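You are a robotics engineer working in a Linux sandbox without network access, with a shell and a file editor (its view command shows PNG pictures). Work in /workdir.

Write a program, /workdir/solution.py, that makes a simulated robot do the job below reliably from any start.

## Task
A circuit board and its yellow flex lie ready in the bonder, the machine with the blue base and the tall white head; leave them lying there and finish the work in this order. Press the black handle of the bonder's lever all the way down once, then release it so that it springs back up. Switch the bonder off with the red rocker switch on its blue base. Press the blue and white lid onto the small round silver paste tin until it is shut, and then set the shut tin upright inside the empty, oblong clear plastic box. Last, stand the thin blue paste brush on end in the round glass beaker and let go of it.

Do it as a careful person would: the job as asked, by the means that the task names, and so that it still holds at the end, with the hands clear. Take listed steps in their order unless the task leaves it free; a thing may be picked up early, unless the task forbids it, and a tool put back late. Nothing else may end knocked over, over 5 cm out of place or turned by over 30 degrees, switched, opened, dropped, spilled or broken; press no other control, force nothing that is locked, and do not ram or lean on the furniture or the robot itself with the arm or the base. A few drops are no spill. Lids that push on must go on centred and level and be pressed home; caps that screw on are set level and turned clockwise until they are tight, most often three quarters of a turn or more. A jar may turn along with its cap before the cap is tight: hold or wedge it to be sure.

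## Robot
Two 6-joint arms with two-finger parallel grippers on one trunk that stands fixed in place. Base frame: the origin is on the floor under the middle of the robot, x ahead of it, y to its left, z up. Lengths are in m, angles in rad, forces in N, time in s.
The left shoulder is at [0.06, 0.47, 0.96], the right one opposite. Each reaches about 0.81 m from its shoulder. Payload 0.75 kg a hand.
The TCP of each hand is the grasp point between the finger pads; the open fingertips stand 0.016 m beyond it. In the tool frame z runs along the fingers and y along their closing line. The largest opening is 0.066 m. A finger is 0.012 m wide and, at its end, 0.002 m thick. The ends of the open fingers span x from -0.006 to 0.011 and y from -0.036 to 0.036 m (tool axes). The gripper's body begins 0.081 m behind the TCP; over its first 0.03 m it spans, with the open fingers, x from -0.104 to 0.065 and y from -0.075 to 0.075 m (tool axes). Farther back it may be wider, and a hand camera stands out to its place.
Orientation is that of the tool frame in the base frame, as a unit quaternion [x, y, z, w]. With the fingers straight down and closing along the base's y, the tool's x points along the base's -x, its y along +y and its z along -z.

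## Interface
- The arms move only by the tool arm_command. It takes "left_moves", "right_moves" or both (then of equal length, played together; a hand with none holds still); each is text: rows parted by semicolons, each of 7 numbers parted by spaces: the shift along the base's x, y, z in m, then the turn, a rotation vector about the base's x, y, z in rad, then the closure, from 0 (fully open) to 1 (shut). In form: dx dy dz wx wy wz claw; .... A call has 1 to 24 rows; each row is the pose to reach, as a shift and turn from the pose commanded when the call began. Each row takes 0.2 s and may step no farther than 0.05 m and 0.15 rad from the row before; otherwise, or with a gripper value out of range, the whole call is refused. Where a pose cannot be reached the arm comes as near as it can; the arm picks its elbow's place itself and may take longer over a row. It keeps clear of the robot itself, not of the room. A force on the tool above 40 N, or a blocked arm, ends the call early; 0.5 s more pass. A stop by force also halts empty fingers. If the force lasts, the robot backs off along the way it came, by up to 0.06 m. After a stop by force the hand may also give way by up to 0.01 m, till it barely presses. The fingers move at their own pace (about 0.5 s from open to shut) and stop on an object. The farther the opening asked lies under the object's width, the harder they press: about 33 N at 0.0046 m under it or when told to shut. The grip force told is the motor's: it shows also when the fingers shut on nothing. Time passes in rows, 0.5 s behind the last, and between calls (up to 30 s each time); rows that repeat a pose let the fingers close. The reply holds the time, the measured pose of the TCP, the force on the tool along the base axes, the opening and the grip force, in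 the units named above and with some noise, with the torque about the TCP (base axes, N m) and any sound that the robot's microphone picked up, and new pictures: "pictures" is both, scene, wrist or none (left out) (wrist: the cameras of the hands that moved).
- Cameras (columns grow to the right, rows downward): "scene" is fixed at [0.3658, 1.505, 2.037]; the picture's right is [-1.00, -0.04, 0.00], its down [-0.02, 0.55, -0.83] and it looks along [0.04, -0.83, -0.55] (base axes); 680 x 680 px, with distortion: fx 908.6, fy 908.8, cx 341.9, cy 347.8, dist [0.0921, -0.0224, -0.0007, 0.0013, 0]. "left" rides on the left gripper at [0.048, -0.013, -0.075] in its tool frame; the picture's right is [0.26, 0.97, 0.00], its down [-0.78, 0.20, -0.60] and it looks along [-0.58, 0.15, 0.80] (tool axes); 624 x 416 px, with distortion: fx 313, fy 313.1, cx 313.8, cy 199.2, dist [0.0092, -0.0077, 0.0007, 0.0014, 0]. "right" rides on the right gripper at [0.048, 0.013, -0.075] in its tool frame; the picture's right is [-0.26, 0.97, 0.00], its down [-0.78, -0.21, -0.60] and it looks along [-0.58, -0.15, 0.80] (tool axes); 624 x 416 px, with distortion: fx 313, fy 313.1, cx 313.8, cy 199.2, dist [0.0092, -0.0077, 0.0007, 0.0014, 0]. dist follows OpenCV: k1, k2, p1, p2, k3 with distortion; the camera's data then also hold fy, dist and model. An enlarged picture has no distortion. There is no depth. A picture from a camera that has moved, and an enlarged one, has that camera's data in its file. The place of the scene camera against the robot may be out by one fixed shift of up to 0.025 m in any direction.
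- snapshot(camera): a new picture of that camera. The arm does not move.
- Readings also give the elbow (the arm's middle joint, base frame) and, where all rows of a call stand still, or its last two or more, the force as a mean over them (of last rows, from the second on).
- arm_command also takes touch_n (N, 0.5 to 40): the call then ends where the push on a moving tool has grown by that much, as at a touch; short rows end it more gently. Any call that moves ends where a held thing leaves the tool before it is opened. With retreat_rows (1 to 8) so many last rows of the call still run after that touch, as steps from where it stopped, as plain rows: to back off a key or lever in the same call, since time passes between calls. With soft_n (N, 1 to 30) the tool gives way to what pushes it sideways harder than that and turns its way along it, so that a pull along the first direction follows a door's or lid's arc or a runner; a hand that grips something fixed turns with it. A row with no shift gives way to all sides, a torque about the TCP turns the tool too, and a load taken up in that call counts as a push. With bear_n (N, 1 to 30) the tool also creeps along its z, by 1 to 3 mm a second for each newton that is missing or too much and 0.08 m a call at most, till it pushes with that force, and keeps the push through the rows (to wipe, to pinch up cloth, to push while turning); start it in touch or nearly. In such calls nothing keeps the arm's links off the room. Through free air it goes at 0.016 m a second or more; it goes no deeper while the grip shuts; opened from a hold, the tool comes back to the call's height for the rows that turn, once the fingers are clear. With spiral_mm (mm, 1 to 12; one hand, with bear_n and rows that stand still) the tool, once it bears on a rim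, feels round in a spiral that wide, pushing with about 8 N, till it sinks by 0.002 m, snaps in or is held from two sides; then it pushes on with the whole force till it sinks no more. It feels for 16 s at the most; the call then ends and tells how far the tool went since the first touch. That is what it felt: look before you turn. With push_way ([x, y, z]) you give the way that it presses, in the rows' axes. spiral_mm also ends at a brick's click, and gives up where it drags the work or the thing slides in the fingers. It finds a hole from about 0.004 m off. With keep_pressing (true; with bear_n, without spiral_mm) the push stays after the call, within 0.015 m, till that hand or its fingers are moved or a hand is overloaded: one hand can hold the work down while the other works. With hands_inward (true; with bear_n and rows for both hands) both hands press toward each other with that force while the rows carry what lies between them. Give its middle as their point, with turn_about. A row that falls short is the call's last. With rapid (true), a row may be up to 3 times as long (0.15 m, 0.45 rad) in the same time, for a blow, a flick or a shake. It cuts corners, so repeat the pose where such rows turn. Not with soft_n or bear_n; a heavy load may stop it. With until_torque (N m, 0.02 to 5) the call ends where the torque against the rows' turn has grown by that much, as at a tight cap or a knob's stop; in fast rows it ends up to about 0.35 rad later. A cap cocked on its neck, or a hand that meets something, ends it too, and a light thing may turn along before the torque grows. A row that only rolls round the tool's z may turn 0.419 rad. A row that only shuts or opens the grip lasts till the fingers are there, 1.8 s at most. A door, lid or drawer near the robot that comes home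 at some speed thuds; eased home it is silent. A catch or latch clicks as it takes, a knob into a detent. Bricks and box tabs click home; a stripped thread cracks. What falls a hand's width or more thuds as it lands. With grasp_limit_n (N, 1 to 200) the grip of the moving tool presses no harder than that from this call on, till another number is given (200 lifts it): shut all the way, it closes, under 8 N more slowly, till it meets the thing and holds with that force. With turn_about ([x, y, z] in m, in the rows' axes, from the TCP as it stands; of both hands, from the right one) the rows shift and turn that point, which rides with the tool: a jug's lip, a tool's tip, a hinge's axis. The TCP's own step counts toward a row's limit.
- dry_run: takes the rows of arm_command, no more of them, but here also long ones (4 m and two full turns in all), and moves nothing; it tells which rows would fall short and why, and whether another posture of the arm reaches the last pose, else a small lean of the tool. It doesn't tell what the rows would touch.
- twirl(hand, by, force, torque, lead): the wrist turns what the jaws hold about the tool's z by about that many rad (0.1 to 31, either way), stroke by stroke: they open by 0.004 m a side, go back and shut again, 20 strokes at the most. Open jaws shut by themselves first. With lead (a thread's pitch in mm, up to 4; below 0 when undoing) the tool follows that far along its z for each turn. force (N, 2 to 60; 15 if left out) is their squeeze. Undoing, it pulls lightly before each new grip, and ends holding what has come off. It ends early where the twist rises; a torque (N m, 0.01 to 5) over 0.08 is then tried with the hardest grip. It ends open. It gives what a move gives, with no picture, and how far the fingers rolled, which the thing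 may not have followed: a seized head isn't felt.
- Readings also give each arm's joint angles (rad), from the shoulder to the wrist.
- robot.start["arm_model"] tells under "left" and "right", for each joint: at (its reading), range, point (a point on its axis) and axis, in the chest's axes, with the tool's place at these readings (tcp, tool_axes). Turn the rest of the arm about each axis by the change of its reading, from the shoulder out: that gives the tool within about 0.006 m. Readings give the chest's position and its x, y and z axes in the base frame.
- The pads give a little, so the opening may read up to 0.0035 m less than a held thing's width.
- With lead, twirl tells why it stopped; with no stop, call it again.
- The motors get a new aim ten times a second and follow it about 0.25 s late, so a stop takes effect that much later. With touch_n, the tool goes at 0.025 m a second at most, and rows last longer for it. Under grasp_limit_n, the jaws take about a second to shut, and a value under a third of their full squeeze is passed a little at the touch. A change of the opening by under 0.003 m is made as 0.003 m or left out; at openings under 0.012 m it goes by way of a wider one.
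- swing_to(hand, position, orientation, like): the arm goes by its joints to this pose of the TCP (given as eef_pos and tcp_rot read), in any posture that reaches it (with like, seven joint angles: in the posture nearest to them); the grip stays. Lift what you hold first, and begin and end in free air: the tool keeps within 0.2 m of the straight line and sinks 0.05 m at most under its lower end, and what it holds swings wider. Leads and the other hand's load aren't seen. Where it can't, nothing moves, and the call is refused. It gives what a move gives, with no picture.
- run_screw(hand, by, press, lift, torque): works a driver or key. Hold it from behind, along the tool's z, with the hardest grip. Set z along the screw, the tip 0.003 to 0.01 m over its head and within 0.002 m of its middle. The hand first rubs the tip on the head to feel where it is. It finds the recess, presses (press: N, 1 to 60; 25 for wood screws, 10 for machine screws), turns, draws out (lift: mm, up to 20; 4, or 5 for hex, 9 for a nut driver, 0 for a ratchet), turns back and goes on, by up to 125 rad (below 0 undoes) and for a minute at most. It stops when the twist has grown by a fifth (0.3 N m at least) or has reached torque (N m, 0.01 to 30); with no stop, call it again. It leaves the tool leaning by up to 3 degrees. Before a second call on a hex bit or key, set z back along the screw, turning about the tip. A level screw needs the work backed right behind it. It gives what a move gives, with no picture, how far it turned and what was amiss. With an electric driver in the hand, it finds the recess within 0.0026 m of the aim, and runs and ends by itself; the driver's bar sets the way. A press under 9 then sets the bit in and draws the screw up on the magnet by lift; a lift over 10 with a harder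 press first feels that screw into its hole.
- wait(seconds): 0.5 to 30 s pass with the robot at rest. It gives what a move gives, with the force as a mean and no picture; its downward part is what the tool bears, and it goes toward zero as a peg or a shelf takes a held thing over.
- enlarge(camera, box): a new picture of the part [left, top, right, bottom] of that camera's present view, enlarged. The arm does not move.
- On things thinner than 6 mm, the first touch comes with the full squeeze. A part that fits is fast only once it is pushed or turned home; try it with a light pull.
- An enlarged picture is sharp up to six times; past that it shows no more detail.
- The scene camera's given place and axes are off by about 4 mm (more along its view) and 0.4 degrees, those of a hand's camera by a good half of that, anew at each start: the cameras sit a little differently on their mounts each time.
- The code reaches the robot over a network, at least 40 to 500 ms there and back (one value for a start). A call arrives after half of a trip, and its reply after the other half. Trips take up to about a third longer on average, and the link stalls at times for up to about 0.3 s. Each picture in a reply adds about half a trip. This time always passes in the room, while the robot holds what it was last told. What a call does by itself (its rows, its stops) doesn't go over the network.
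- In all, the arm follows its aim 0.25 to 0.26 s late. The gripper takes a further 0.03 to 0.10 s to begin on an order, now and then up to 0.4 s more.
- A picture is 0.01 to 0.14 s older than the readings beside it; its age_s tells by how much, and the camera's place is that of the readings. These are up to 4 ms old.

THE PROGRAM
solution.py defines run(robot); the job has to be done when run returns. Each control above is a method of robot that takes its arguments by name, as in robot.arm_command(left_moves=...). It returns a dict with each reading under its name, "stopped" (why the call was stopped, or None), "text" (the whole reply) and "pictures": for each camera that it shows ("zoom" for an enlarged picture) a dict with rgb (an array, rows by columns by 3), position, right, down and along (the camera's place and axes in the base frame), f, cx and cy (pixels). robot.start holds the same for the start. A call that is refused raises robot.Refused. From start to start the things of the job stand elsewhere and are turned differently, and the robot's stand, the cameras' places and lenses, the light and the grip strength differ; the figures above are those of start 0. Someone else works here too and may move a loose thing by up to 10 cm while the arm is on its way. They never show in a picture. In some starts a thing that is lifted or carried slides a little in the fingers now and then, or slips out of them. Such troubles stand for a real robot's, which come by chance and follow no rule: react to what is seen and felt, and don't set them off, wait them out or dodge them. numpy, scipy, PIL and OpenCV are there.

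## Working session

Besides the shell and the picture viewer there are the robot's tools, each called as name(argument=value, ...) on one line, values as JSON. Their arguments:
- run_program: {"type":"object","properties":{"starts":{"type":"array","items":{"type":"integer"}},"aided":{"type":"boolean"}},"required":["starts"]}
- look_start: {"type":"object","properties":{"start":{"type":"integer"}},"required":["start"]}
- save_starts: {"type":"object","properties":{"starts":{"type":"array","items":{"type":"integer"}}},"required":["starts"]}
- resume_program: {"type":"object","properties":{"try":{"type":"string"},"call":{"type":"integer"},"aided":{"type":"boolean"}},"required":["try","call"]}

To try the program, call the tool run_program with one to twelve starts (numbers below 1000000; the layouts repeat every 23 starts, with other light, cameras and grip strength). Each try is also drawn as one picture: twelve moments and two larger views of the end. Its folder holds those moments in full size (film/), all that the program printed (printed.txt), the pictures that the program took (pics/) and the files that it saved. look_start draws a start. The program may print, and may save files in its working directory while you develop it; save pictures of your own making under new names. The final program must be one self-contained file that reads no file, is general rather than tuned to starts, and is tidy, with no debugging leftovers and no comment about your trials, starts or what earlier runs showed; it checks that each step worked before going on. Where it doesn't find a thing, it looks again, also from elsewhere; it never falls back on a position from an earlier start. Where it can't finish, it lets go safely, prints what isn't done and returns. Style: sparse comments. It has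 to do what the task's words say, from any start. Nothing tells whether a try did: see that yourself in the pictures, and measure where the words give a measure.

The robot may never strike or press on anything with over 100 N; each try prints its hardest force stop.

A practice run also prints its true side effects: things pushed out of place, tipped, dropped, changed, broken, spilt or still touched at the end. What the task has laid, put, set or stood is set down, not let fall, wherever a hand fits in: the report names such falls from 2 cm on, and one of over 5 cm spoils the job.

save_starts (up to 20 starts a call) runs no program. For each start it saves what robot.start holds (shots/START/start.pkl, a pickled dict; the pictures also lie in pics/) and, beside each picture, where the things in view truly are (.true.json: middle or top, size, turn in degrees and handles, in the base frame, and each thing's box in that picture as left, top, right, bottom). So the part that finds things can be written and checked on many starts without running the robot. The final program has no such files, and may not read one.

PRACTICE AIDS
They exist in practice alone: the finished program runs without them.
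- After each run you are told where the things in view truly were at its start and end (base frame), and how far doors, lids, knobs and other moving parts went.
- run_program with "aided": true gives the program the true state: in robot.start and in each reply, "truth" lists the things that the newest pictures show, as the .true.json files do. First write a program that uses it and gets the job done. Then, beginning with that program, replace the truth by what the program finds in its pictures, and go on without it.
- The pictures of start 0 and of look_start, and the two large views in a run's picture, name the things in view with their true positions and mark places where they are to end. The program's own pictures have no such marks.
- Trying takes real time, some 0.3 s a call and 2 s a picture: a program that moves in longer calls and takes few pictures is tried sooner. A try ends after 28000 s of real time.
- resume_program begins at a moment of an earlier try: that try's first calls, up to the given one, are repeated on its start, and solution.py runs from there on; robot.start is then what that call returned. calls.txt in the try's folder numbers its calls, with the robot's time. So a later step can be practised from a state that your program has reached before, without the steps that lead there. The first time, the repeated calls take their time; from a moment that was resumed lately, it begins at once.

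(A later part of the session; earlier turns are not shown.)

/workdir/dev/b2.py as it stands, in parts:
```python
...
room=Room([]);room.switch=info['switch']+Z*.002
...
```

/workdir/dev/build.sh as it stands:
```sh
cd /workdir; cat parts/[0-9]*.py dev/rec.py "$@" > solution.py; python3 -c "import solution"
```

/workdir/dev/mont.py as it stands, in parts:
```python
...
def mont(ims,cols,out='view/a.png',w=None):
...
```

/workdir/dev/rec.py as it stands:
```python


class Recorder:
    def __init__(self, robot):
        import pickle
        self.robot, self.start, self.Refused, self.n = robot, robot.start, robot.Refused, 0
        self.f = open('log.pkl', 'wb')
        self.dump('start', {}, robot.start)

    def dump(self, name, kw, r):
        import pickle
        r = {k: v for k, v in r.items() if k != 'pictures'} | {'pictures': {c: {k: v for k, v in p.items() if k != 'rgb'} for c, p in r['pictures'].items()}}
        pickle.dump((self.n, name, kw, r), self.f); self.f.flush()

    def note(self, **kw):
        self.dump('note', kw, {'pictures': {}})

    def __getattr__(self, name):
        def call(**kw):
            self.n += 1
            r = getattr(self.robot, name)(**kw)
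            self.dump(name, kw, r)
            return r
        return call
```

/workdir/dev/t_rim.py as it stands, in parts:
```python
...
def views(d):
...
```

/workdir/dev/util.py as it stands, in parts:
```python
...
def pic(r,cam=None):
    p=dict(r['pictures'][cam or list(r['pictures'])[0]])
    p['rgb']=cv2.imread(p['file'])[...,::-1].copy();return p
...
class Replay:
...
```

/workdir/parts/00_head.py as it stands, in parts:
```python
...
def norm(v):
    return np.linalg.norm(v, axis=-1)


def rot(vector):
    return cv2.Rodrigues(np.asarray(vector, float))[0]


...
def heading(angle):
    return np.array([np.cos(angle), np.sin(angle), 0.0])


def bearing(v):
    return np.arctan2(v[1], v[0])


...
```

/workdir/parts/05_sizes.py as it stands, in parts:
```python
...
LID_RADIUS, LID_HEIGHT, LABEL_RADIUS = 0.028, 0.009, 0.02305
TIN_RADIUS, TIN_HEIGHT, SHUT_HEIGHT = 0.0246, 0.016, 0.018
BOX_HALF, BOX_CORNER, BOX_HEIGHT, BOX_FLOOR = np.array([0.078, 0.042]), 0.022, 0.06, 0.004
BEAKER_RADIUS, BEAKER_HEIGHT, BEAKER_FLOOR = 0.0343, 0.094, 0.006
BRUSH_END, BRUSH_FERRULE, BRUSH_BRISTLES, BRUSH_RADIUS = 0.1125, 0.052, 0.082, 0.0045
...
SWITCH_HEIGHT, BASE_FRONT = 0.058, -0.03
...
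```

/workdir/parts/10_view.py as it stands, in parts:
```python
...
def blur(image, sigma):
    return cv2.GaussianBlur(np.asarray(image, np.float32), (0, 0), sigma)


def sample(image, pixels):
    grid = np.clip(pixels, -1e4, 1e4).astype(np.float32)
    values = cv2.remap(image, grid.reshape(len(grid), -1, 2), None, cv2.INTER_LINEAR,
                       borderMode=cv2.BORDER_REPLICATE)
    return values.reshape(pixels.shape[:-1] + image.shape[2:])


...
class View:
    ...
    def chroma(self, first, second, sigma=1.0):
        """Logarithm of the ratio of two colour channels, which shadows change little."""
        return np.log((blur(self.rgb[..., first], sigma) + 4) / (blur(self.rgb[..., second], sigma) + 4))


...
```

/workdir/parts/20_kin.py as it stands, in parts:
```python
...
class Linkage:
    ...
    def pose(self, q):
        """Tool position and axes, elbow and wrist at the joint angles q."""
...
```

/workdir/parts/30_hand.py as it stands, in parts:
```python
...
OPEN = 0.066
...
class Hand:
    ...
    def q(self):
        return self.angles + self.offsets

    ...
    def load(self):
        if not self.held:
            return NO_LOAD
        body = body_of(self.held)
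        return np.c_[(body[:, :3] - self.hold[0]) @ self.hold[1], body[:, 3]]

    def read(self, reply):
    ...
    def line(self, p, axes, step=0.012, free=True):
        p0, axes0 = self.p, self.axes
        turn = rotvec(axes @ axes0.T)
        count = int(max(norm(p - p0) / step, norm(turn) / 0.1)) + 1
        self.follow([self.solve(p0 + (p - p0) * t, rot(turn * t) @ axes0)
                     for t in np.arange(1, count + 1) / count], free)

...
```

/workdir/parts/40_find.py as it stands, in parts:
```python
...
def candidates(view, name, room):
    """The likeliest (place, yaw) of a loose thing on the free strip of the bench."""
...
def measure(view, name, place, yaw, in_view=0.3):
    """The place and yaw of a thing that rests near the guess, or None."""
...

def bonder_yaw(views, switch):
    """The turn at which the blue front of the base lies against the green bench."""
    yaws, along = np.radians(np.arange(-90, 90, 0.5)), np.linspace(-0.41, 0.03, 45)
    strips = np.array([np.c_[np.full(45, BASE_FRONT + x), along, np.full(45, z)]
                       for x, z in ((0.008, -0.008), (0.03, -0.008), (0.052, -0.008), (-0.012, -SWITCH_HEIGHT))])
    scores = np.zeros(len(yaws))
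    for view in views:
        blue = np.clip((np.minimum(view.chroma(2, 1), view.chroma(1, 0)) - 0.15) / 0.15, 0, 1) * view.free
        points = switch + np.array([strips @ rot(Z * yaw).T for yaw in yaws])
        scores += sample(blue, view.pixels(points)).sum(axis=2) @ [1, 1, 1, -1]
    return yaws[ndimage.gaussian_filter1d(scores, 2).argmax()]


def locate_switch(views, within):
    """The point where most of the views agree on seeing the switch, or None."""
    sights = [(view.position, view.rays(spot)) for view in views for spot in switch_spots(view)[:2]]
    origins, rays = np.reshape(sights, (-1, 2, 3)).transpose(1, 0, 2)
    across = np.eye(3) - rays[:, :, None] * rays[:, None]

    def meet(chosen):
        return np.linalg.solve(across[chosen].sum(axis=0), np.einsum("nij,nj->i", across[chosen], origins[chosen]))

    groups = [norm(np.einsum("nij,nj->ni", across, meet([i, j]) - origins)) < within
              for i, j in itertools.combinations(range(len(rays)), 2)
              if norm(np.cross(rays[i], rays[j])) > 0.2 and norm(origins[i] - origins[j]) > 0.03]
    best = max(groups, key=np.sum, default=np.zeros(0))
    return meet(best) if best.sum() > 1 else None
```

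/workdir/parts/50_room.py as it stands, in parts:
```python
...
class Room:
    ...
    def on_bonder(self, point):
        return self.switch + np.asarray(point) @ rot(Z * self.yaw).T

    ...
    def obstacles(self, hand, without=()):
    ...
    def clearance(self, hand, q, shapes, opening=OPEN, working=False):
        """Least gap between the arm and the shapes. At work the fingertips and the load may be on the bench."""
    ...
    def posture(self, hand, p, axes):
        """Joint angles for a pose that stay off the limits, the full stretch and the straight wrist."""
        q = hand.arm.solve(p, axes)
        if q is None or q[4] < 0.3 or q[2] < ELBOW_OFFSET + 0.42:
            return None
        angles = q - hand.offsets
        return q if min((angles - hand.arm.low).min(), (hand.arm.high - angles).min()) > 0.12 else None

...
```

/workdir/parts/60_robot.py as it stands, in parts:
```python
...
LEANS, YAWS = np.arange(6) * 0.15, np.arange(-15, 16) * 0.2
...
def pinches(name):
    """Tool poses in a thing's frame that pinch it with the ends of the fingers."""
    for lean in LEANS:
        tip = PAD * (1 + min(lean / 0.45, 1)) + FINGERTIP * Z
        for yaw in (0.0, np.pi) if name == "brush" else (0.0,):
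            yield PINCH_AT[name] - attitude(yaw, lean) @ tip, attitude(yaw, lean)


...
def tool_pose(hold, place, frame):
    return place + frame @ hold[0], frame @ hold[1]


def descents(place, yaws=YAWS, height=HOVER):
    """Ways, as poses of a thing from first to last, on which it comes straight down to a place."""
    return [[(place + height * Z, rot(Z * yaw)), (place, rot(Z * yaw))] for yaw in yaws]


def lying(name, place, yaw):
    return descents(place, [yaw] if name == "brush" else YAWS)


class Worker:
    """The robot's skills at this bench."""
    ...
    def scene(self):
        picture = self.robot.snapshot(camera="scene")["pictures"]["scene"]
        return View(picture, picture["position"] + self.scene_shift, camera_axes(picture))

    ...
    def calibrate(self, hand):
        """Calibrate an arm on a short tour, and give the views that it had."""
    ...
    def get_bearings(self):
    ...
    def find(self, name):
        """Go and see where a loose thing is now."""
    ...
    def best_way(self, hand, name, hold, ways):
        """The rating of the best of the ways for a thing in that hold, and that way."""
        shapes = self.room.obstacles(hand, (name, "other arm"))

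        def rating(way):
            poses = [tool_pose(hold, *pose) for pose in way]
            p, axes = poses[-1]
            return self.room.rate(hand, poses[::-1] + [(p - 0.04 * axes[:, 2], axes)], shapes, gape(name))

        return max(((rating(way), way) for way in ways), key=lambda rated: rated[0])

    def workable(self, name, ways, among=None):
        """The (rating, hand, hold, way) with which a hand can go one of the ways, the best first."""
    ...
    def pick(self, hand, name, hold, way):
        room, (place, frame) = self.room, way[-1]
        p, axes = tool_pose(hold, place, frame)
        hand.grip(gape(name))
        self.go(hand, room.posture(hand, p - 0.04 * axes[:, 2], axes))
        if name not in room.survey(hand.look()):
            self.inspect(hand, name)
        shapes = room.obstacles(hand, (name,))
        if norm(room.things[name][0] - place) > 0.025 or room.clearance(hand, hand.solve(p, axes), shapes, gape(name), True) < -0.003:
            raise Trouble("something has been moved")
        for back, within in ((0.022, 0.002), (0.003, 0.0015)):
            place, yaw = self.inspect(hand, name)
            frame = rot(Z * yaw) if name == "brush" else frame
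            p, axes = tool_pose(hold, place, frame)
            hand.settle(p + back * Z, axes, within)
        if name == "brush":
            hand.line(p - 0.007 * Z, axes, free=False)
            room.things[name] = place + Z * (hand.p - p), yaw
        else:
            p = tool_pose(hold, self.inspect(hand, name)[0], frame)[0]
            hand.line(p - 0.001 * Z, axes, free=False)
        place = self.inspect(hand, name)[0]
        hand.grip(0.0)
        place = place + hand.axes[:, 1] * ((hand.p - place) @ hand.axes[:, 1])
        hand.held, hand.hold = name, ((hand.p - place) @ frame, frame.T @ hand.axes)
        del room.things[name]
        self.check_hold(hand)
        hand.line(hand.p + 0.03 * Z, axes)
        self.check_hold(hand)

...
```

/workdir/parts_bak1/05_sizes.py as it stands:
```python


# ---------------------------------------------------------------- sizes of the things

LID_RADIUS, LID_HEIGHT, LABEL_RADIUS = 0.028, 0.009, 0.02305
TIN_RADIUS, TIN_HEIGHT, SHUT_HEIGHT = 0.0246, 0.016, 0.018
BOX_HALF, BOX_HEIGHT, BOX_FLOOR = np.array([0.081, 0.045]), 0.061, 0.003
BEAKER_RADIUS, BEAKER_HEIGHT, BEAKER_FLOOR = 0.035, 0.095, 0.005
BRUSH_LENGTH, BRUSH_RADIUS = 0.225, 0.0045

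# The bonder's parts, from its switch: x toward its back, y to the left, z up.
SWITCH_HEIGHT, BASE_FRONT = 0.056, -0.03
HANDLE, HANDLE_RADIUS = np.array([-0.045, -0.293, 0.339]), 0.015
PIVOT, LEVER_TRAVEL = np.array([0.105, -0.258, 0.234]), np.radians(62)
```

View /workdir/view/a.png

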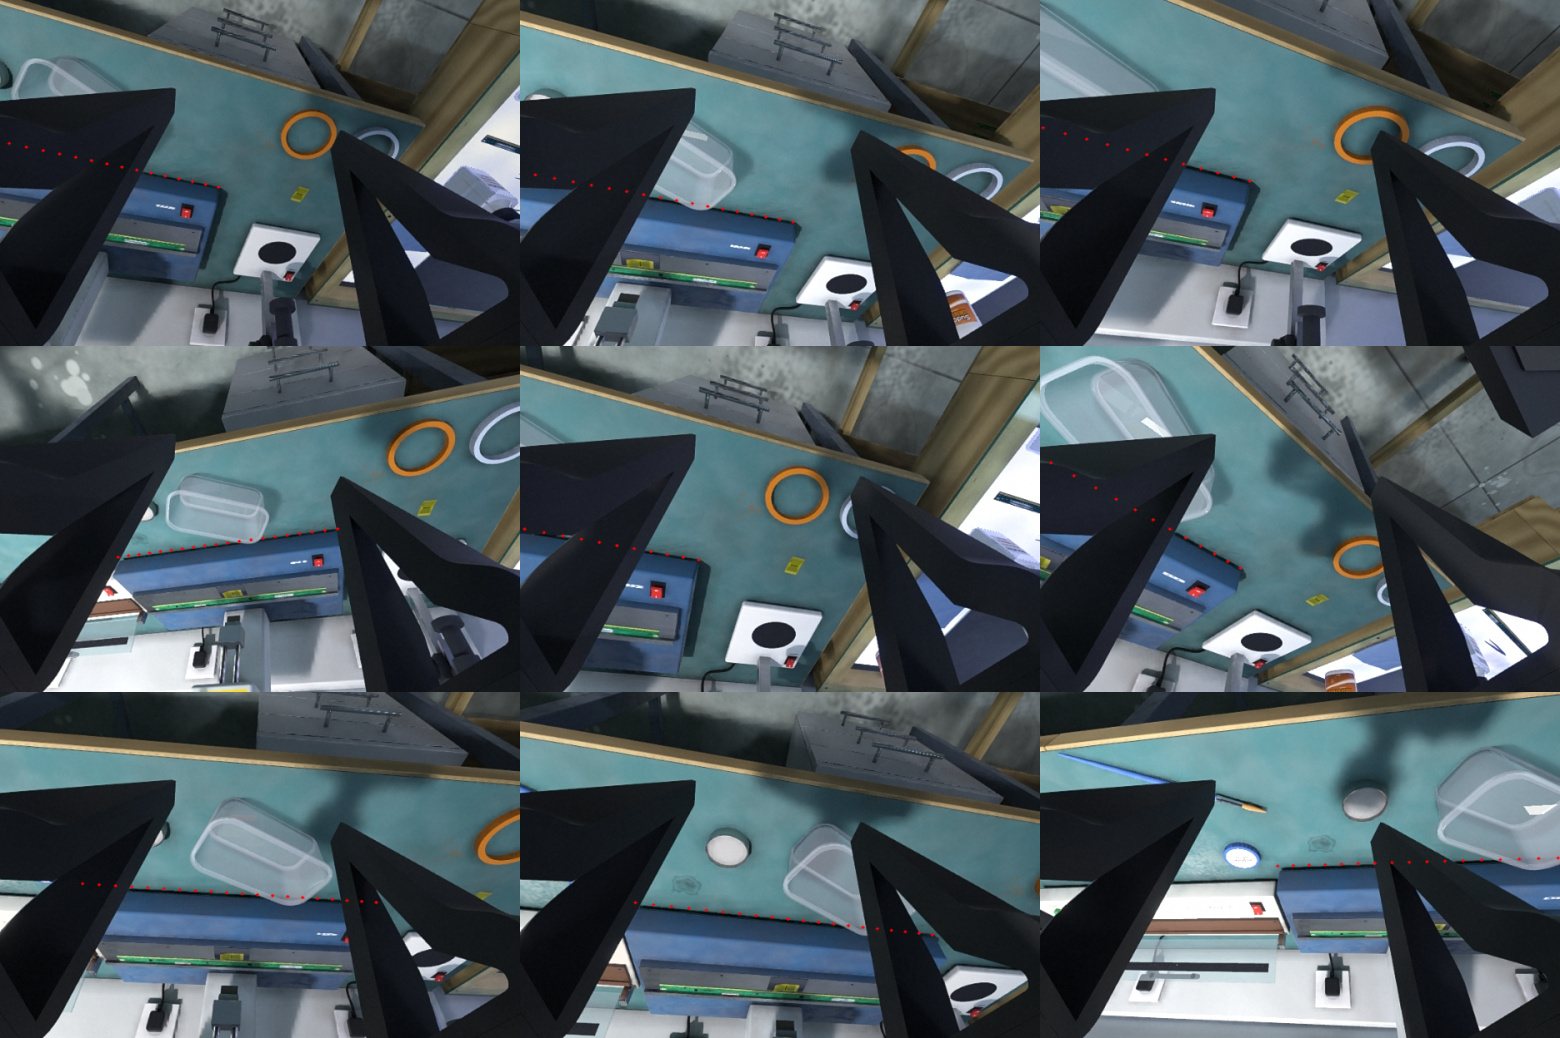

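```bash
cd /workdir && python3 - <<'E'
p='parts/40_find.py';s=open(p).read()
a=s.index('def bonder_yaw');b=s.index('def locate_switch')
s=s[:a]+'''def bonder_yaw(views, switch):
    """The turn of the line where the blue base stands on the green bench."""
    yaws = np.radians(np.arange(-60, 60, 0.25))
    grid = np.stack(np.meshgrid(BASE_FRONT + np.arange(-15, 21) * 0.002, np.linspace(-0.41, 0.03, 45),
                                [-SWITCH_HEIGHT], indexing="ij"), axis=-1)[:, :, 0]
    points, scores = switch + np.array([grid @ rot(Z * yaw).T for yaw in yaws]), 0
    for view in views:
        pixels = view.pixels(points)
        green = np.clip(np.minimum(0.25 - view.chroma(2, 1), view.chroma(1, 0) - 0.15) / 0.1, 0, 1)
        bench, seen = sample(green, pixels), sample(view.free, pixels)
        scores = scores + ((bench[:, :-3] - bench[:, 3:]) * seen[:, :-3] * seen[:, 3:]).sum(axis=2)
    return yaws[blur(scores, 1).max(axis=1).argmax()]


'''+s[b:]
open(p,'w').write(s)
E
sed -i 's/np.array(\[0.078, 0.042\])/np.array([0.077, 0.0413])/' parts/05_sizes.py
cat > dev/b3.py <<'E'
from t_rim import *
for d in sys.argv[1:]:
    t=time.time();w=Worker(Replay(d));w.get_bearings();room=w.room
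    print('switch',room.switch*1000,np.degrees(room.yaw),{k:(v[0]*1000).round().tolist() for k,v in room.things.items()},time.time()-t)
E
python3 dev/b3.py runs/008_start1 runs/008_start4
cat > parts/70_job.py <<'E'


# ---------------------------------------------------------------- the job

BRUSH_LEAN = 0.4


class Job(Worker):
    def onto_tin(self):
        return descents(self.room.things["tin"][0] + (SHUT_HEIGHT - LID_HEIGHT) * Z, height=0.025)

    def into_box(self):
        place, yaw = self.room.things["box"]
        yaws = [yaw + side * np.pi / 2 + turn for side in (-1, 1) for turn in (-0.2, 0, 0.2)]
        return descents(place + BOX_FLOOR * Z, yaws, BOX_HEIGHT + 0.015)

    def into_beaker(self):
        """The brush goes in bristles up, and ends all but leaning on the rim."""
        place, ways = self.room.things["beaker"][0], []
        back = BEAKER_RADIUS - 0.011 - (BEAKER_HEIGHT - BEAKER_FLOOR) * np.tan(BRUSH_LEAN)
        for yaw in YAWS:
            frame = rot(Z * yaw) @ rot(Y * (BRUSH_LEAN - np.pi / 2))
            ends = (place + (BEAKER_HEIGHT + 0.025) * Z - 0.005 * heading(yaw),
                    place + BEAKER_FLOOR * Z + back * heading(yaw))
            ways.append([(end + frame @ [BRUSH_END, 0, -BRUSH_RADIUS], frame) for end in ends])
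        return ways
E
cat > dev/t_plan.py <<'E'
from t_rim import *
N={'tin':'bonding paste tin','box':'lidded parts box','brush':'paste brush','beaker':'lab beaker'}
class R: pass
def world(s):
    T={t['name']:t for c in ('scene','left','right') for t in json.load(open(f'shots/{s}/pics/000_{c}.true.json'))['things']}
    r=R();r.start=pickle.load(open(f'shots/{s}/start.pkl','rb'));w=Job(r);room=w.room
    room.switch=np.array(T['bonder heater switch']['centre'])+Z*.002
    for n,k in N.items(): room.things[n]=(np.r_[T[k]['centre'][:2],.85],np.radians(T[k]['yaw']))
    room.things['lid']=(room.on_bonder([-.065,-.48,-.058]),0)
    return w
if __name__=='__main__':
  for s in range(int(sys.argv[1]),int(sys.argv[2])):
    w=world(s);room=w.room;out=f'{s:2d}';t=time.time()
    for n,goal in (('lid',w.onto_tin),('shut tin',w.into_box),('brush',w.into_beaker)):
        if n=='shut tin': room.things[n]=room.things.pop('tin');del room.things['lid']
        if n=='brush': del room.things['shut tin']
        f=w.workable(n,goal());o=w.workable(n,lying(n,*room.things[n]),f)
        out+=f' | {n} {len(f)} {len(o)}'
        if o:
            r,h,hold,way=o[0];g=w.best_way(h,n,hold,goal())[1];q=room.posture(h,*tool_pose(hold,*way[-1]));q2=room.posture(h,*tool_pose(hold,*g[-1]))
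            out+=f' {h.side[0]} {r:.1f} l{np.arccos(-hold[1][2,2]):.2f} e{q[2]-.196:.2f}'
            if n=='brush': out+=f' flip{hold[1][1,1]<0} y{bearing(g[0][1][:,0]):.1f} {q2[3:]}'
    print(out,'%.0fs'%(time.time()-t),flush=True)
E
(python3 dev/t_plan.py 0 12 > /tmp/a.txt &  python3 dev/t_plan.py 12 23 > /tmp/b.txt; wait; cat /tmp/a.txt /tmp/b.txt)
```

```text
switch [623.9  442.11 903.42] 1.25 {'beaker': [450.0, -280.0, 853.0], 'lid': [559.0, -37.0, 852.0], 'brush': [434.0, -80.0, 845.0], 'box': [475.0, 284.0, 844.0], 'tin': [464.0, 135.0, 850.0]} 15.65602993965149
switch [577.6  439.19 907.11] 0.25 {'beaker': [432.0, -266.0, 852.0], 'lid': [508.0, -38.0, 857.0], 'brush': [434.0, -23.0, 849.0], 'box': [421.0, 290.0, 850.0], 'tin': [462.0, 141.0, 851.0]} 15.770230293273926
 0 | lid 0 0 | shut tin 2 2 l 3.3 l0.00 e0.60 | brush 9 5 r 3.8 l0.00 e0.92 flipTrue y-1.2 [-1.09  1.67 -1.1 ] 1s
 1 | lid 0 0 | shut tin 2 2 l 3.3 l0.00 e0.94 | brush 9 4 r 3.7 l0.00 e0.72 flipFalse y-1.4 [-0.95  1.91  2.17] 1s
 2 | lid 0 0 | shut tin 2 0 | brush 9 9 r 3.5 l0.00 e1.51 flipTrue y-1.0 [-1.09  1.68 -1.13] 1s
 3 | lid 0 0 | shut tin 2 2 l 3.3 l0.00 e1.35 | brush 9 7 r 3.7 l0.15 e0.78 flipTrue y2.4 [0.85 1.8  0.97] 1s
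 4 | lid 0 0 | shut tin 2 2 l 3.3 l0.00 e0.98 | brush 9 2 r 3.3 l0.15 e0.61 flipFalse y-1.2 [-1.1   1.85  2.2 ] 1s
 5 | lid 0 0 | shut tin 2 1 l 3.0 l0.15 e0.66 | brush 9 4 r 3.8 l0.00 e1.07 flipTrue y2.4 [0.95 1.89 0.96] 1s
 6 | lid 0 0 | shut tin 2 2 l 3.3 l0.00 e1.25 | brush 10 5 r 3.4 l0.30 e0.69 flipTrue y-1.2 [-0.69  1.84 -0.93] 1s
 7 | lid 0 0 | shut tin 2 1 l 3.1 l0.15 e0.65 | brush 9 0 1s
 8 | lid 0 0 | shut tin 2 2 l 3.2 l0.00 e1.05 | brush 9 6 r 3.8 l0.00 e1.14 flipTrue y-1.2 [-0.99  1.78 -0.95] 1s
 9 | lid 0 0 | shut tin 2 2 l 3.3 l0.00 e0.63 | brush 9 3 r 3.4 l0.00 e0.55 flipTrue y-0.6 [-1.22  1.38 -1.21] 1s
10 | lid 0 0 | shut tin 2 2 l 3.3 l0.00 e1.46 | brush 16 10 r 3.7 l0.00 e0.98 flipTrue y-0.4 [-1.17  1.49 -1.17] 1s
11 | lid 0 0 | shut tin 2 2 l 3.3 l0.00 e0.61 | brush 9 7 r 3.7 l0.15 e0.90 flipTrue y2.2 [0.9  1.76 1.07] 1s
12 | lid 0 0 | shut tin 2 2 l 3.3 l0.00 e1.11 | brush 9 0 1s
13 | lid 0 0 | shut tin 2 2 l 3.3 l0.00 e1.20 | brush 9 4 r 3.5 l0.00 e0.63 flipTrue y-1.4 [-0.94  1.91 -0.94] 1s
14 | lid 0 0 | shut tin 2 2 l 3.2 l0.00 e0.80 | brush 9 3 r 3.4 l0.60 e0.71 flipTrue y-1.0 [-0.58  1.38 -1.48] 1s
15 | lid 0 0 | shut tin 2 2 l 3.3 l0.00 e0.60 | brush 9 3 r 3.6 l0.45 e0.74 flipTrue y2.4 [0.6  1.75 0.98] 1s
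16 | lid 0 0 | shut tin 2 2 l 3.3 l0.00 e0.61 | brush 9 9 r 3.8 l0.00 e1.29 flipTrue y-1.4 [-0.95  1.88 -0.94] 1s
17 | lid 0 0 | shut tin 2 2 l 3.2 l0.00 e0.61 | brush 9 4 r 3.5 l0.00 e0.61 flipFalse y1.6 [ 1.18  1.47 -1.91] 1s
18 | lid 0 0 | shut tin 2 2 l 3.3 l0.00 e0.97 | brush 9 8 r 3.8 l0.15 e0.93 flipTrue y2.6 [0.81 1.88 0.94] 1s
19 | lid 0 0 | shut tin 2 2 l 3.2 l0.00 e1.09 | brush 9 2 r 3.3 l0.60 e0.63 flipTrue y2.0 [0.58 1.35 1.53] 1s
20 | lid 0 0 | shut tin 2 2 l 3.2 l0.00 e1.15 | brush 9 0 1s
21 | lid 0 0 | shut tin 2 1 l 3.1 l0.15 e0.62 | brush 9 1 r 3.0 l0.30 e0.70 flipFalse y-1.2 [-1.15  1.97  2.27] 1s
22 | lid 0 0 | shut tin 2 2 l 3.3 l0.00 e1.39 | brush 9 4 r 3.5 l0.45 e0.74 flipTrue y-1.4 [-0.51  1.79 -0.79] 1s
```

```bash
cd /workdir && python3 - <<'E'
p='parts/60_robot.py';s=open(p).read()
s=s.replace('''        shapes = self.room.obstacles(hand, (name, "other arm"))

        def rating''','''        tin = self.room.things.get("tin")
        on_tin = tin is not None and norm((tin[0] - ways[0][-1][0])[:2]) < LID_RADIUS
        shapes = self.room.obstacles(hand, [name, "other arm"] + ["tin"] * int(on_tin))

        def rating''')
s=s.replace("shapes = room.obstacles(hand, (name,))","shapes = room.obstacles(hand, (name, \"tin\"))")
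open(p,'w').write(s)
p='parts/70_job.py';s=open(p).read()
s=s.replace('''        for yaw in YAWS:
            frame''','''        for yaw in np.copysign(np.arange(0.6, 2.1, 0.2), -place[1]):
            frame''')
open(p,'w').write(s)
E
(python3 dev/t_plan.py 0 12 > /tmp/a.txt &  python3 dev/t_plan.py 12 23 > /tmp/b.txt; wait; cat /tmp/a.txt /tmp/b.txt) | sed 's/| shut tin[^|]*//'; sh dev/build.sh dev/exp5.py
```

```text
 0 | lid 7 3 l 3.0 l0.75 e0.88 | brush 9 5 r 3.7 l0.00 e0.92 flipTrue y1.4 [1.31 1.21 1.1 ] 1s
 1 | lid 6 1 l 2.8 l0.75 e0.59 | brush 9 4 r 3.7 l0.00 e0.72 flipFalse y2.0 [ 1.07  1.66 -2.13] 1s
 2 | lid 9 6 r 3.5 l0.45 e0.69 | brush 9 9 r 3.5 l0.00 e1.51 flipTrue y1.8 [1.2  1.41 1.13] 1s
 3 | lid 6 4 l 3.4 l0.30 e0.56 | brush 9 7 r 3.7 l0.15 e0.78 flipTrue y2.0 [1.   1.48 1.08] 1s
 4 | lid 6 2 l 3.2 l0.75 e0.79 | brush 9 2 r 3.3 l0.15 e0.61 flipFalse y2.0 [ 1.19  1.68 -2.2 ] 1s
 5 | lid 6 3 r 2.9 l0.75 e1.22 | brush 9 4 r 3.8 l0.00 e1.07 flipTrue y2.0 [1.11 1.55 1.  ] 1s
 6 | lid 8 6 l 3.5 l0.45 e0.75 | brush 9 5 r 3.4 l0.30 e0.69 flipTrue y2.0 [0.93 1.27 1.25] 1s
 7 | lid 6 4 r 3.2 l0.75 e1.06 | brush 9 0 1s
 8 | lid 6 2 l 3.3 l0.75 e0.79 | brush 9 6 r 3.8 l0.00 e1.14 flipTrue y2.0 [1.09 1.6  0.98] 1s
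 9 | lid 7 3 r 3.2 l0.75 e0.81 | brush 9 3 r 3.4 l0.00 e0.55 flipTrue y1.8 [1.23 1.34 1.2 ] 1s
10 | lid 7 7 l 3.7 l0.00 e0.88 | brush 9 7 r 3.7 l0.00 e0.98 flipTrue y2.0 [1.3  1.22 1.16] 1s
11 | lid 7 3 l 3.3 l0.75 e0.79 | brush 9 7 r 3.7 l0.15 e0.90 flipTrue y2.0 [0.97 1.59 1.11] 1s
12 | lid 6 2 l 3.3 l0.75 e0.79 | brush 9 0 1s
13 | lid 7 3 r 3.2 l0.75 e0.81 | brush 9 4 r 3.5 l0.00 e0.63 flipTrue y2.0 [1.07 1.64 0.99] 1s
14 | lid 6 1 l 2.6 l0.75 e0.59 | brush 9 3 r 3.4 l0.60 e0.71 flipTrue y1.6 [0.59 1.29 1.59] 1s
15 | lid 6 2 l 3.2 l0.75 e0.79 | brush 9 3 r 3.6 l0.45 e0.74 flipTrue y2.0 [0.71 1.47 1.22] 1s
16 | lid 9 5 r 3.6 l0.60 e1.12 | brush 9 9 r 3.8 l0.00 e1.29 flipTrue y1.8 [1.14 1.5  1.  ] 1s
17 | lid 8 3 r 3.4 l0.60 e0.86 | brush 9 4 r 3.5 l0.00 e0.61 flipFalse y1.6 [ 1.18  1.47 -1.91] 1s
18 | lid 9 6 l 3.2 l0.60 e0.91 | brush 9 8 r 3.7 l0.15 e0.93 flipTrue y2.0 [1.04 1.39 1.11] 1s
19 | lid 6 4 l 3.6 l0.45 e0.82 | brush 9 2 r 3.3 l0.60 e0.63 flipTrue y2.0 [0.58 1.35 1.53] 1s
20 | lid 6 2 l 3.3 l0.75 e0.79 | brush 9 0 1s
21 | lid 7 4 r 3.2 l0.75 e1.26 | brush 9 1 r 3.0 l0.30 e0.70 flipFalse y2.0 [ 1.31  1.71 -2.31] 1s
22 | lid 6 4 l 3.5 l0.45 e0.75 | brush 9 4 r 3.5 l0.45 e0.74 flipTrue y2.0 [0.77 1.26 1.3 ] 1s
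```

run_program(starts=[1,4], aided=true)

```text
start 1: the program ran to its end; ended at 160 s after 89 calls; force stops 0; side effects: bonder lever was not taken as far as it goes; picture: runs/009_start1/film.png
truly, at the start (base frame, m): bonder lever middle [0.638, 0.165, 1.205], turned to -0.0 degrees (shut 0.0, open 62.0); bonder heater switch middle [0.625, 0.44, 0.906], turned to 9.0 degrees (shut -9.0, open 9.0); bonding paste tin middle [0.465, 0.136, 0.858], turned 163.0 degrees; chip box top [0.472, 0.286, 0.854], turned -118.0 degrees; paste brush middle [0.425, -0.083, 0.855], turned 65.0 degrees; lab beaker middle [0.45, -0.282, 0.897], turned 64.0 degrees; heat tape roll middle [0.44, 0.61, 0.855], turned -90.0 degrees; lidded parts box middle [0.472, 0.286, 0.88], turned -118.0 degrees; clear tape roll middle [0.44, 0.73, 0.856], turned -90.0 degrees; curled end of the flex middle [0.562, 0.651, 0.851], turned to 1.3 degrees (shut 0.0, open 80.0); test button middle [0.656, -0.425, 0.894], slid to -0.0 (shut 0.0, open 0.003); middle of the flex middle [0.575, 0.65, 0.85], turned to 0.0 degrees (shut 0.0, open 80.0)
truly, at the end (base frame, m): bonder lever middle [0.638, 0.165, 1.205], turned to -0.0 degrees (shut 0.0, open 62.0); bonder heater switch middle [0.625, 0.44, 0.906], turned to 9.0 degrees (shut -9.0, open 9.0); bonding paste tin middle [0.464, 0.135, 0.858], turned 165.0 degrees; chip box top [0.472, 0.286, 0.854], turned -118.0 degrees; paste brush middle [0.425, -0.083, 0.855], turned 65.0 degrees; lab beaker middle [0.45, -0.282, 0.897], turned 64.0 degrees; paste tin lid middle [0.464, 0.135, 0.865], turned -31.0 degrees; lidded parts box middle [0.472, 0.286, 0.88], turned -118.0 degrees; tester power switch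 middle [0.655, -0.035, 0.896], turned to -9.0 degrees (shut -9.0, open 9.0); curled end of the flex middle [0.692, 0.237, 0.915], turned to 1.3 degrees (shut 0.0, open 80.0); middle of the flex middle [0.692, 0.25, 0.913], turned to 0.0 degrees (shut 0.0, open 80.0); driver flex middle [0.692, 0.263, 0.913], turned -90.0 degrees; hot bar middle [0.71, 0.25, 0.976], slid to -0.0 (shut 0.0, open 0.003); SB-3227 source board middle [0.718, 0.25, 0.913], turned -90.0 degrees; bonder head middle [0.71, 0.25, 1.021], slid to 0.0 (shut 0.0, open 0.043); bonder middle [0.733, 0.25, 1.03], turned -90.0 degrees
truly, parts that move: bonder lever turns from 0 (shut) to 62 (open) degrees: -0 at the start, -0 to -0 on the way, -0 at the end; bonder heater switch turns from -9 (shut) to 9 (open) degrees: 9 at the start, 9 to 9 on the way, 9 at the end; curled end of the flex turns from 0 (shut) to 80 (open) degrees: 1.3 at the start, 1.3 to 1.3 on the way, 1.3 at the end; test button slides from 0 (shut) to 3 (open) mm: -0 at the start, -0 to -0 on the way, -0 at the end; middle of the flex turns from 0 (shut) to 80 (open) degrees: 0 at the start, 0 to 0 on the way, 0 at the end; preheater dial turns from 0 (shut) to 270 (open) degrees: 0 at the start, 0 to 0 on the way, 0 at the end; tester power switch turns from -9 (shut) to 9 (open) degrees: -9 at the start, -9 to -9 on the way, -9 at the end; bonder head slides from 0 (shut) to 43 (open) mm: 0 at the start, 0 to 0 on the way, 0 at the end
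switch [624.4 442.3 905.2] 1.5000000000000002 {'beaker': [450.0, -280.0, 853.0], 'lid': [560.0, -36.0, 856.0], 'brush': [434.0, -79.0, 847.0], 'box': [475.0, 284.0, 845.0], 'tin': [467.0, 135.0, 852.0]}
left picked lean 0.75 lid-tin [  97.7 -175.3   19.9] up [ 0.6 -0.6] hold [-4.5  0.  20.1] open 0.0544 [-1.7  1.7 -3.4] 
measured lid-tin [  97.2 -175.1   19.7] up [ 1.1 -0. ] hold [-4.4 -0.6 20.3] open 0.0544 [-1.7  1.7 -3.4] 
['tin']
['tin']
view from [ 30.3 -50.9  11.3] tin [467.3 134.4 851.7]
over lid-tin [-0.  -0.3 34.4] up [0.  0.1] hold [-4.2 -0.6 20.3] open 0.0544 [-4.9  6.8 -3.8] 
low lid-tin [ 0.5 -0.3 22. ] up [-0.1 -0.1] hold [-4.3 -0.6 20.3] open 0.0544 [-4.4  7.9 -3.6] 
down lid-tin [ 1.3  0.7 12.7] up [-5.8 -2.6] hold [-2.8 -0.6 20.7] open 0.0544 [-5.4  5.1 -0.7] 
3 True lid-tin [ 1.1  0.2 12.4] up [-5.9 -2.5] hold [-2.8 -0.6 20.7] open 0.0544 [-1.4  2.6  0.5] 
    lid-tin [ 1.3  0.5 12.9] up [-5.8 -2.4] hold [-2.8 -0.6 20.7] open 0.0544 [-1.4  2.6  0.5] 
6 True lid-tin [ 0.4  0.6 12.1] up [-5.6 -2.4] hold [-2.8 -0.6 20.7] open 0.0544 [-3.1  5.6  3.8] 
    lid-tin [ 0.7  0.6 12.4] up [-5.5 -2.4] hold [-2.8 -0.6 20.7] open 0.0544 [-3.1  5.6  3.8] 
10 True lid-tin [ 0.3  0.8 10.1] up [-5.4 -2.5] hold [-2.8 -0.6 20.7] open 0.0544 [-1.7  3.3  8.6] 
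    lid-tin [-0.4  0.7 10.6] up [-0.5 -0.4] hold [-4.1 -0.7 20.3] open 0.0544 [-1.7  3.3  8.6] 
15 True lid-tin [0.2 0.4 8.9] up [-0.5 -0.3] hold [-4.1 -0.7 20.3] open 0.0544 [-1.7  3.6 15.4] snap
    lid-tin [-0.   0.7  9.3] up [-0.  -0.1] hold [-4.2 -0.7 20.2] open 0.0544 [-1.7  3.6 15.4] snap
20 True lid-tin [0.2 0.2 8.9] up [-0.2 -0.3] hold [-4.2 -0.7 20.2] open 0.0544 [-6.   9.5 21.9] snap
    lid-tin [0.1 0.7 9.4] up [ 0.1 -0.2] hold [-4.3 -0.7 20.2] open 0.0544 [-6.   9.5 21.9] snap
25 True lid-tin [0.3 0.1 8.5] up [ 0.1 -0.2] hold [-4.3 -0.7 20.2] open 0.0544 [ 0.6 -2.1 30.3] snap
    lid-tin [0.3 0.4 9.2] up [0.1 0.1] hold [-4.3 -0.8 19.9] open 0.0544 [ 0.6 -2.1 30.3] snap
eased lid-tin [ 0.2  0.6 10.2] up [ 0.1 -0. ] hold [-4.3 -0.8 19.9] open 0.0544 [-3.2  7.  -5. ] snap
lifted lid-tin [ 1.2 -1.7 43. ] up [-0.1  0.3] hold [-4.3 -0.8 19.8] open 0.0544 [ 7.1 -8.9  0.4] snap

start 4: the program crashed; ended at 67 s after 40 calls; force stops 0; side effects: bonder lever was not taken as far as it goes; picture: runs/009_start4/film.png
truly, at the start (base frame, m): bonder lever middle [0.588, 0.165, 1.205], turned to -0.0 degrees (shut 0.0, open 62.0); bonder heater switch middle [0.575, 0.44, 0.906], turned to 9.0 degrees (shut -9.0, open 9.0); bonding paste tin middle [0.461, 0.141, 0.858], turned 34.0 degrees; chip box top [0.42, 0.291, 0.854], turned -74.0 degrees; paste brush middle [0.421, -0.027, 0.855], turned 96.0 degrees; lab beaker middle [0.43, -0.267, 0.897], turned 157.0 degrees; heat tape roll middle [0.39, 0.61, 0.855], turned -90.0 degrees; lidded parts box middle [0.42, 0.291, 0.88], turned -74.0 degrees; test button middle [0.606, -0.425, 0.894], slid to -0.0 (shut 0.0, open 0.003); clear tape roll middle [0.39, 0.73, 0.856], turned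 -90.0 degrees; curled end of the flex middle [0.512, 0.651, 0.851], turned to 1.3 degrees (shut 0.0, open 80.0); middle of the flex middle [0.525, 0.65, 0.85], turned to 0.0 degrees (shut 0.0, open 80.0); driver flex middle [0.538, 0.649, 0.85], turned 175.0 degrees; bonder head middle [0.66, 0.25, 1.021], slid to 0.0 (shut 0.0, open 0.043)
truly, at the end (base frame, m): bonder lever middle [0.588, 0.165, 1.205], turned to -0.0 degrees (shut 0.0, open 62.0); bonder heater switch middle [0.575, 0.44, 0.906], turned to 9.0 degrees (shut -9.0, open 9.0); bonding paste tin middle [0.461, 0.141, 0.858], turned 34.0 degrees; chip box top [0.42, 0.291, 0.854], turned -74.0 degrees; paste brush middle [0.421, -0.027, 0.855], turned 96.0 degrees; lab beaker middle [0.43, -0.267, 0.897], turned 157.0 degrees; paste tin lid middle [0.51, -0.04, 0.854], turned -90.0 degrees; tester power switch middle [0.605, -0.035, 0.896], turned to -9.0 degrees (shut -9.0, open 9.0); lidded parts box middle [0.42, 0.291, 0.88], turned -74.0 degrees; curled end of the flex middle [0.642, 0.237, 0.915], turned to 1.3 degrees (shut 0.0, open 80.0); middle of the flex middle [0.642, 0.25, 0.913], turned to 0.0 degrees (shut 0.0, open 80.0); driver flex middle [0.642, 0.263, 0.913], turned -90.0 degrees; SB-3227 source board middle [0.668, 0.25, 0.913], turned -90.0 degrees; bonder head middle [0.66, 0.25, 1.021], slid to 0.0 (shut 0.0, open 0.043); bonder middle [0.683, 0.25, 1.03], turned -90.0 degrees; board tester middle [0.655, -0.235, 0.885], turned -90.0 degrees
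truly, parts that move: bonder lever turns from 0 (shut) to 62 (open) degrees: -0 at the start, -0 to -0 on the way, -0 at the end; bonder heater switch turns from -9 (shut) to 9 (open) degrees: 9 at the start, 9 to 9 on the way, 9 at the end; test button slides from 0 (shut) to 3 (open) mm: -0 at the start, -0 to -0 on the way, -0 at the end; curled end of the flex turns from 0 (shut) to 80 (open) degrees: 1.3 at the start, 1.3 to 1.3 on the way, 1.3 at the end; middle of the flex turns from 0 (shut) to 80 (open) degrees: 0 at the start, 0 to 0 on the way, 0 at the end; bonder head slides from 0 (shut) to 43 (open) mm: 0 at the start, 0 to 0 on the way, 0 at the end; preheater dial turns from 0 (shut) to 270 (open) degrees: 0 at the start, 0 to 0 on the way, 0 at the end; tester lid turns from 0 (shut) to 100 (open) degrees: 100 at the start, 100 to 100 on the way, 100 at the end
switch [577.2 438.9 906.1] 0.0 {'beaker': [433.0, -267.0, 852.0], 'lid': [508.0, -39.0, 855.0], 'brush': [437.0, -21.0, 848.0], 'box': [421.0, 289.0, 848.0], 'tin': [462.0, 140.0, 849.0]}
the lid is out of reach
the lid is out of reach
the lid is out of reach
Traceback (most recent call last):
  File "solution.py", line 1261, in run
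    show(h.side+' picked lean %.2f'%np.arccos(-h.hold[1][2,2]));w.remeasure(h);show('measured')
         ^
UnboundLocalError: cannot access local variable 'h' where it is not associated with a value
```

```bash
cd /workdir && cat > dev/b4.py <<'E'
from t_rim import *
w=Job(Replay('runs/009_start4'));w.get_bearings();room=w.room
print(w.find('lid'));print(room.things)
f=w.workable('lid',w.onto_tin());print([(round(r,2),h.side,round(np.arccos(-hold[1][2,2]),2)) for r,h,hold,_ in f])
f=w.workable('lid',lying('lid',*room.things['lid']));print([(round(r,2),h.side,round(np.arccos(-hold[1][2,2]),2)) for r,h,hold,_ in f])
h=w.left;hold=list(pinches('lid'))[-1]
q=room.posture(h,*tool_pose(hold,room.things['lid'][0],rot(Z*-.8)));print(q)
print([round(room.clearance(h,q,[s],OPEN,True),4) for s in room.obstacles(h,('lid',))])
E
python3 dev/b4.py | sed 's/np.float64//g'
```

```text
(array([ 0.51, -0.04,  0.85]), (1.0504308244446521e-09))
{'beaker': (array([0.52, 0.06, 0.85]), (-2.911130517888648e-10)), 'lid': (array([ 0.51, -0.04,  0.85]), (1.0504308244446521e-09)), 'brush': (array([ 0.44, -0.02,  0.85]), (1.636246173744684)), 'box': (array([0.42, 0.29, 0.85]), (1.850850353924606)), 'tin': (array([0.46, 0.14, 0.85]), (-1.580692715231143e-11))}
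[((3.83), 'left', (0.15)), ((3.73), 'left', (0.0)), ((3.59), 'left', (0.3)), ((2.97), 'left', (0.45)), ((2.87), 'left', (0.75)), ((2.78), 'left', (0.6))]
[((3.73), 'right', (0.45)), ((3.6), 'right', (0.3)), ((3.54), 'right', (0.6)), ((3.16), 'right', (0.75))]
[-0.86  0.82  1.11  0.09  0.47 -0.13]
[(0.0076), (0.0264), (0.0264), (0.0264), (0.0264), (0.0264), (0.0264), (0.0264), (0.0264), (0.0264), (0.0264), (0.0264), (0.0264), (0.0264), (-0.0225), (0.0188), (0.0264), (0.0264), (0.0264), (0.0264), (0.0264), (0.0264)]
```

```bash
cd /workdir && cat > dev/b5.py <<'E'
import t_rim
from t_rim import *
fo=t_rim.fit_outline;last=[0]
def spy(*a,**k):
    r=fo(*a,**k);last[0]=r[1:];return r
t_rim.fit_outline=spy
ims=[]
for d in sys.argv[1:]:
    w=Worker(Replay(d));sc=w.scene();views=w.calibrate(w.right);w.right.line(*w.right.arm.pose(w.right.home + w.right.offsets)[:2], 0.03);views+=w.calibrate(w.left)
    T={t['name']:t for t in w.robot.start['truth']};room=w.room;room.switch=locate_switch(views,.006)
    for n,name,kw,r in w.robot.L[w.robot.k+1:]:
        if name=='snapshot' and kw['camera']=='left': views.append(w.left.view(pic(r),OPEN))
    for k,v in enumerate(views):
        o=''
        for g in candidates(v,'beaker',room):
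            last[0]=(0,0);m=measure(v,'beaker',*g);true=norm(g[0][:2]-T['lab beaker']['centre'][:2])<.02
            o+=' %s%.2f/%.2f%s'%('T' if true else 'f',*last[0],' z%.0f'%((m[0][2]-.85)*1000) if m else '')
            if (true or m) and len(ims)<40:
                c=v.pixels(g[0]+Z*.06).astype(int);ims.append(cv2.resize(cv2.getRectSubPix(v.rgb[...,::-1].astype(np.uint8),(200,200),(float(c[0]),float(c[1]))),(160,160)))
        if o: print(k,o)
mont(ims,8)
E
python3 dev/b5.py runs/009_start1 runs/009_start4
```

```text
0  f0.43/1.00 f0.42/1.00 f0.29/1.00
1  T0.35/0.39 z14 f0.26/1.00 f0.29/1.00
2  f0.31/1.00 f0.32/0.82
3  T0.89/1.00 z4 f0.31/1.00 f0.31/1.00
4  f0.46/1.00 f0.35/1.00 f0.29/1.00
5  f0.24/0.60
6  T0.83/1.00 z3 f0.25/1.00 f0.24/0.67
7  T0.39/0.46 z6
8  f0.26/1.00 f0.31/1.00 f0.31/1.00
9  f0.58/0.97 z-21 f0.18/1.00 f0.17/1.00
10  f0.28/1.00 f0.25/1.00 f0.29/1.00
11  f0.60/0.78 z-12 f0.25/1.00 f0.29/1.00
12  f0.64/1.00 f0.33/1.00
13  f0.57/1.00 f0.22/1.00 f0.26/0.74
14  f0.56/0.72 f0.29/1.00
15  f0.31/1.00
16  f0.31/1.00 f0.31/1.00 f0.28/1.00
17  f0.36/1.00 f0.31/1.00 f0.42/1.00
18  f0.40/1.00
0  f0.28/1.00 f0.28/1.00 f0.26/1.00
1  f0.35/1.00 f0.29/1.00 f0.31/0.92
3  T0.78/1.00 z2
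4  f0.33/1.00 f0.25/0.75 f0.22/0.82
5  f0.40/1.00 f0.32/1.00 f0.33/1.00
6  T0.78/1.00 z2 f0.25/1.00
7  f0.25/1.00 T0.32/0.38 z7
8  T0.42/0.46 z9 f0.24/1.00 f0.28/1.00
9  f0.53/0.94 f0.22/1.00
10  f0.32/0.51 f0.25/1.00 f0.24/1.00
11  f0.67/0.81 z-12 f0.28/1.00 f0.26/1.00
12  f0.60/1.00 f0.35/1.00
13  f0.53/1.00 f0.12/1.00 f0.15/1.00
14  f0.22/1.00 f0.26/1.00 f0.28/1.00
15  f0.14/1.00
16  f0.28/1.00 f0.32/0.93 f0.29/1.00
17  f0.36/1.00 f0.31/1.00 f0.43/1.00
18  f0.46/0.74 z1 f0.54/1.00 f0.40/1.00
19  f0.42/1.00 f0.49/0.74 z1 f0.40/1.00
20  f0.44/0.71 z0 f0.39/1.00 f0.33/0.71
```

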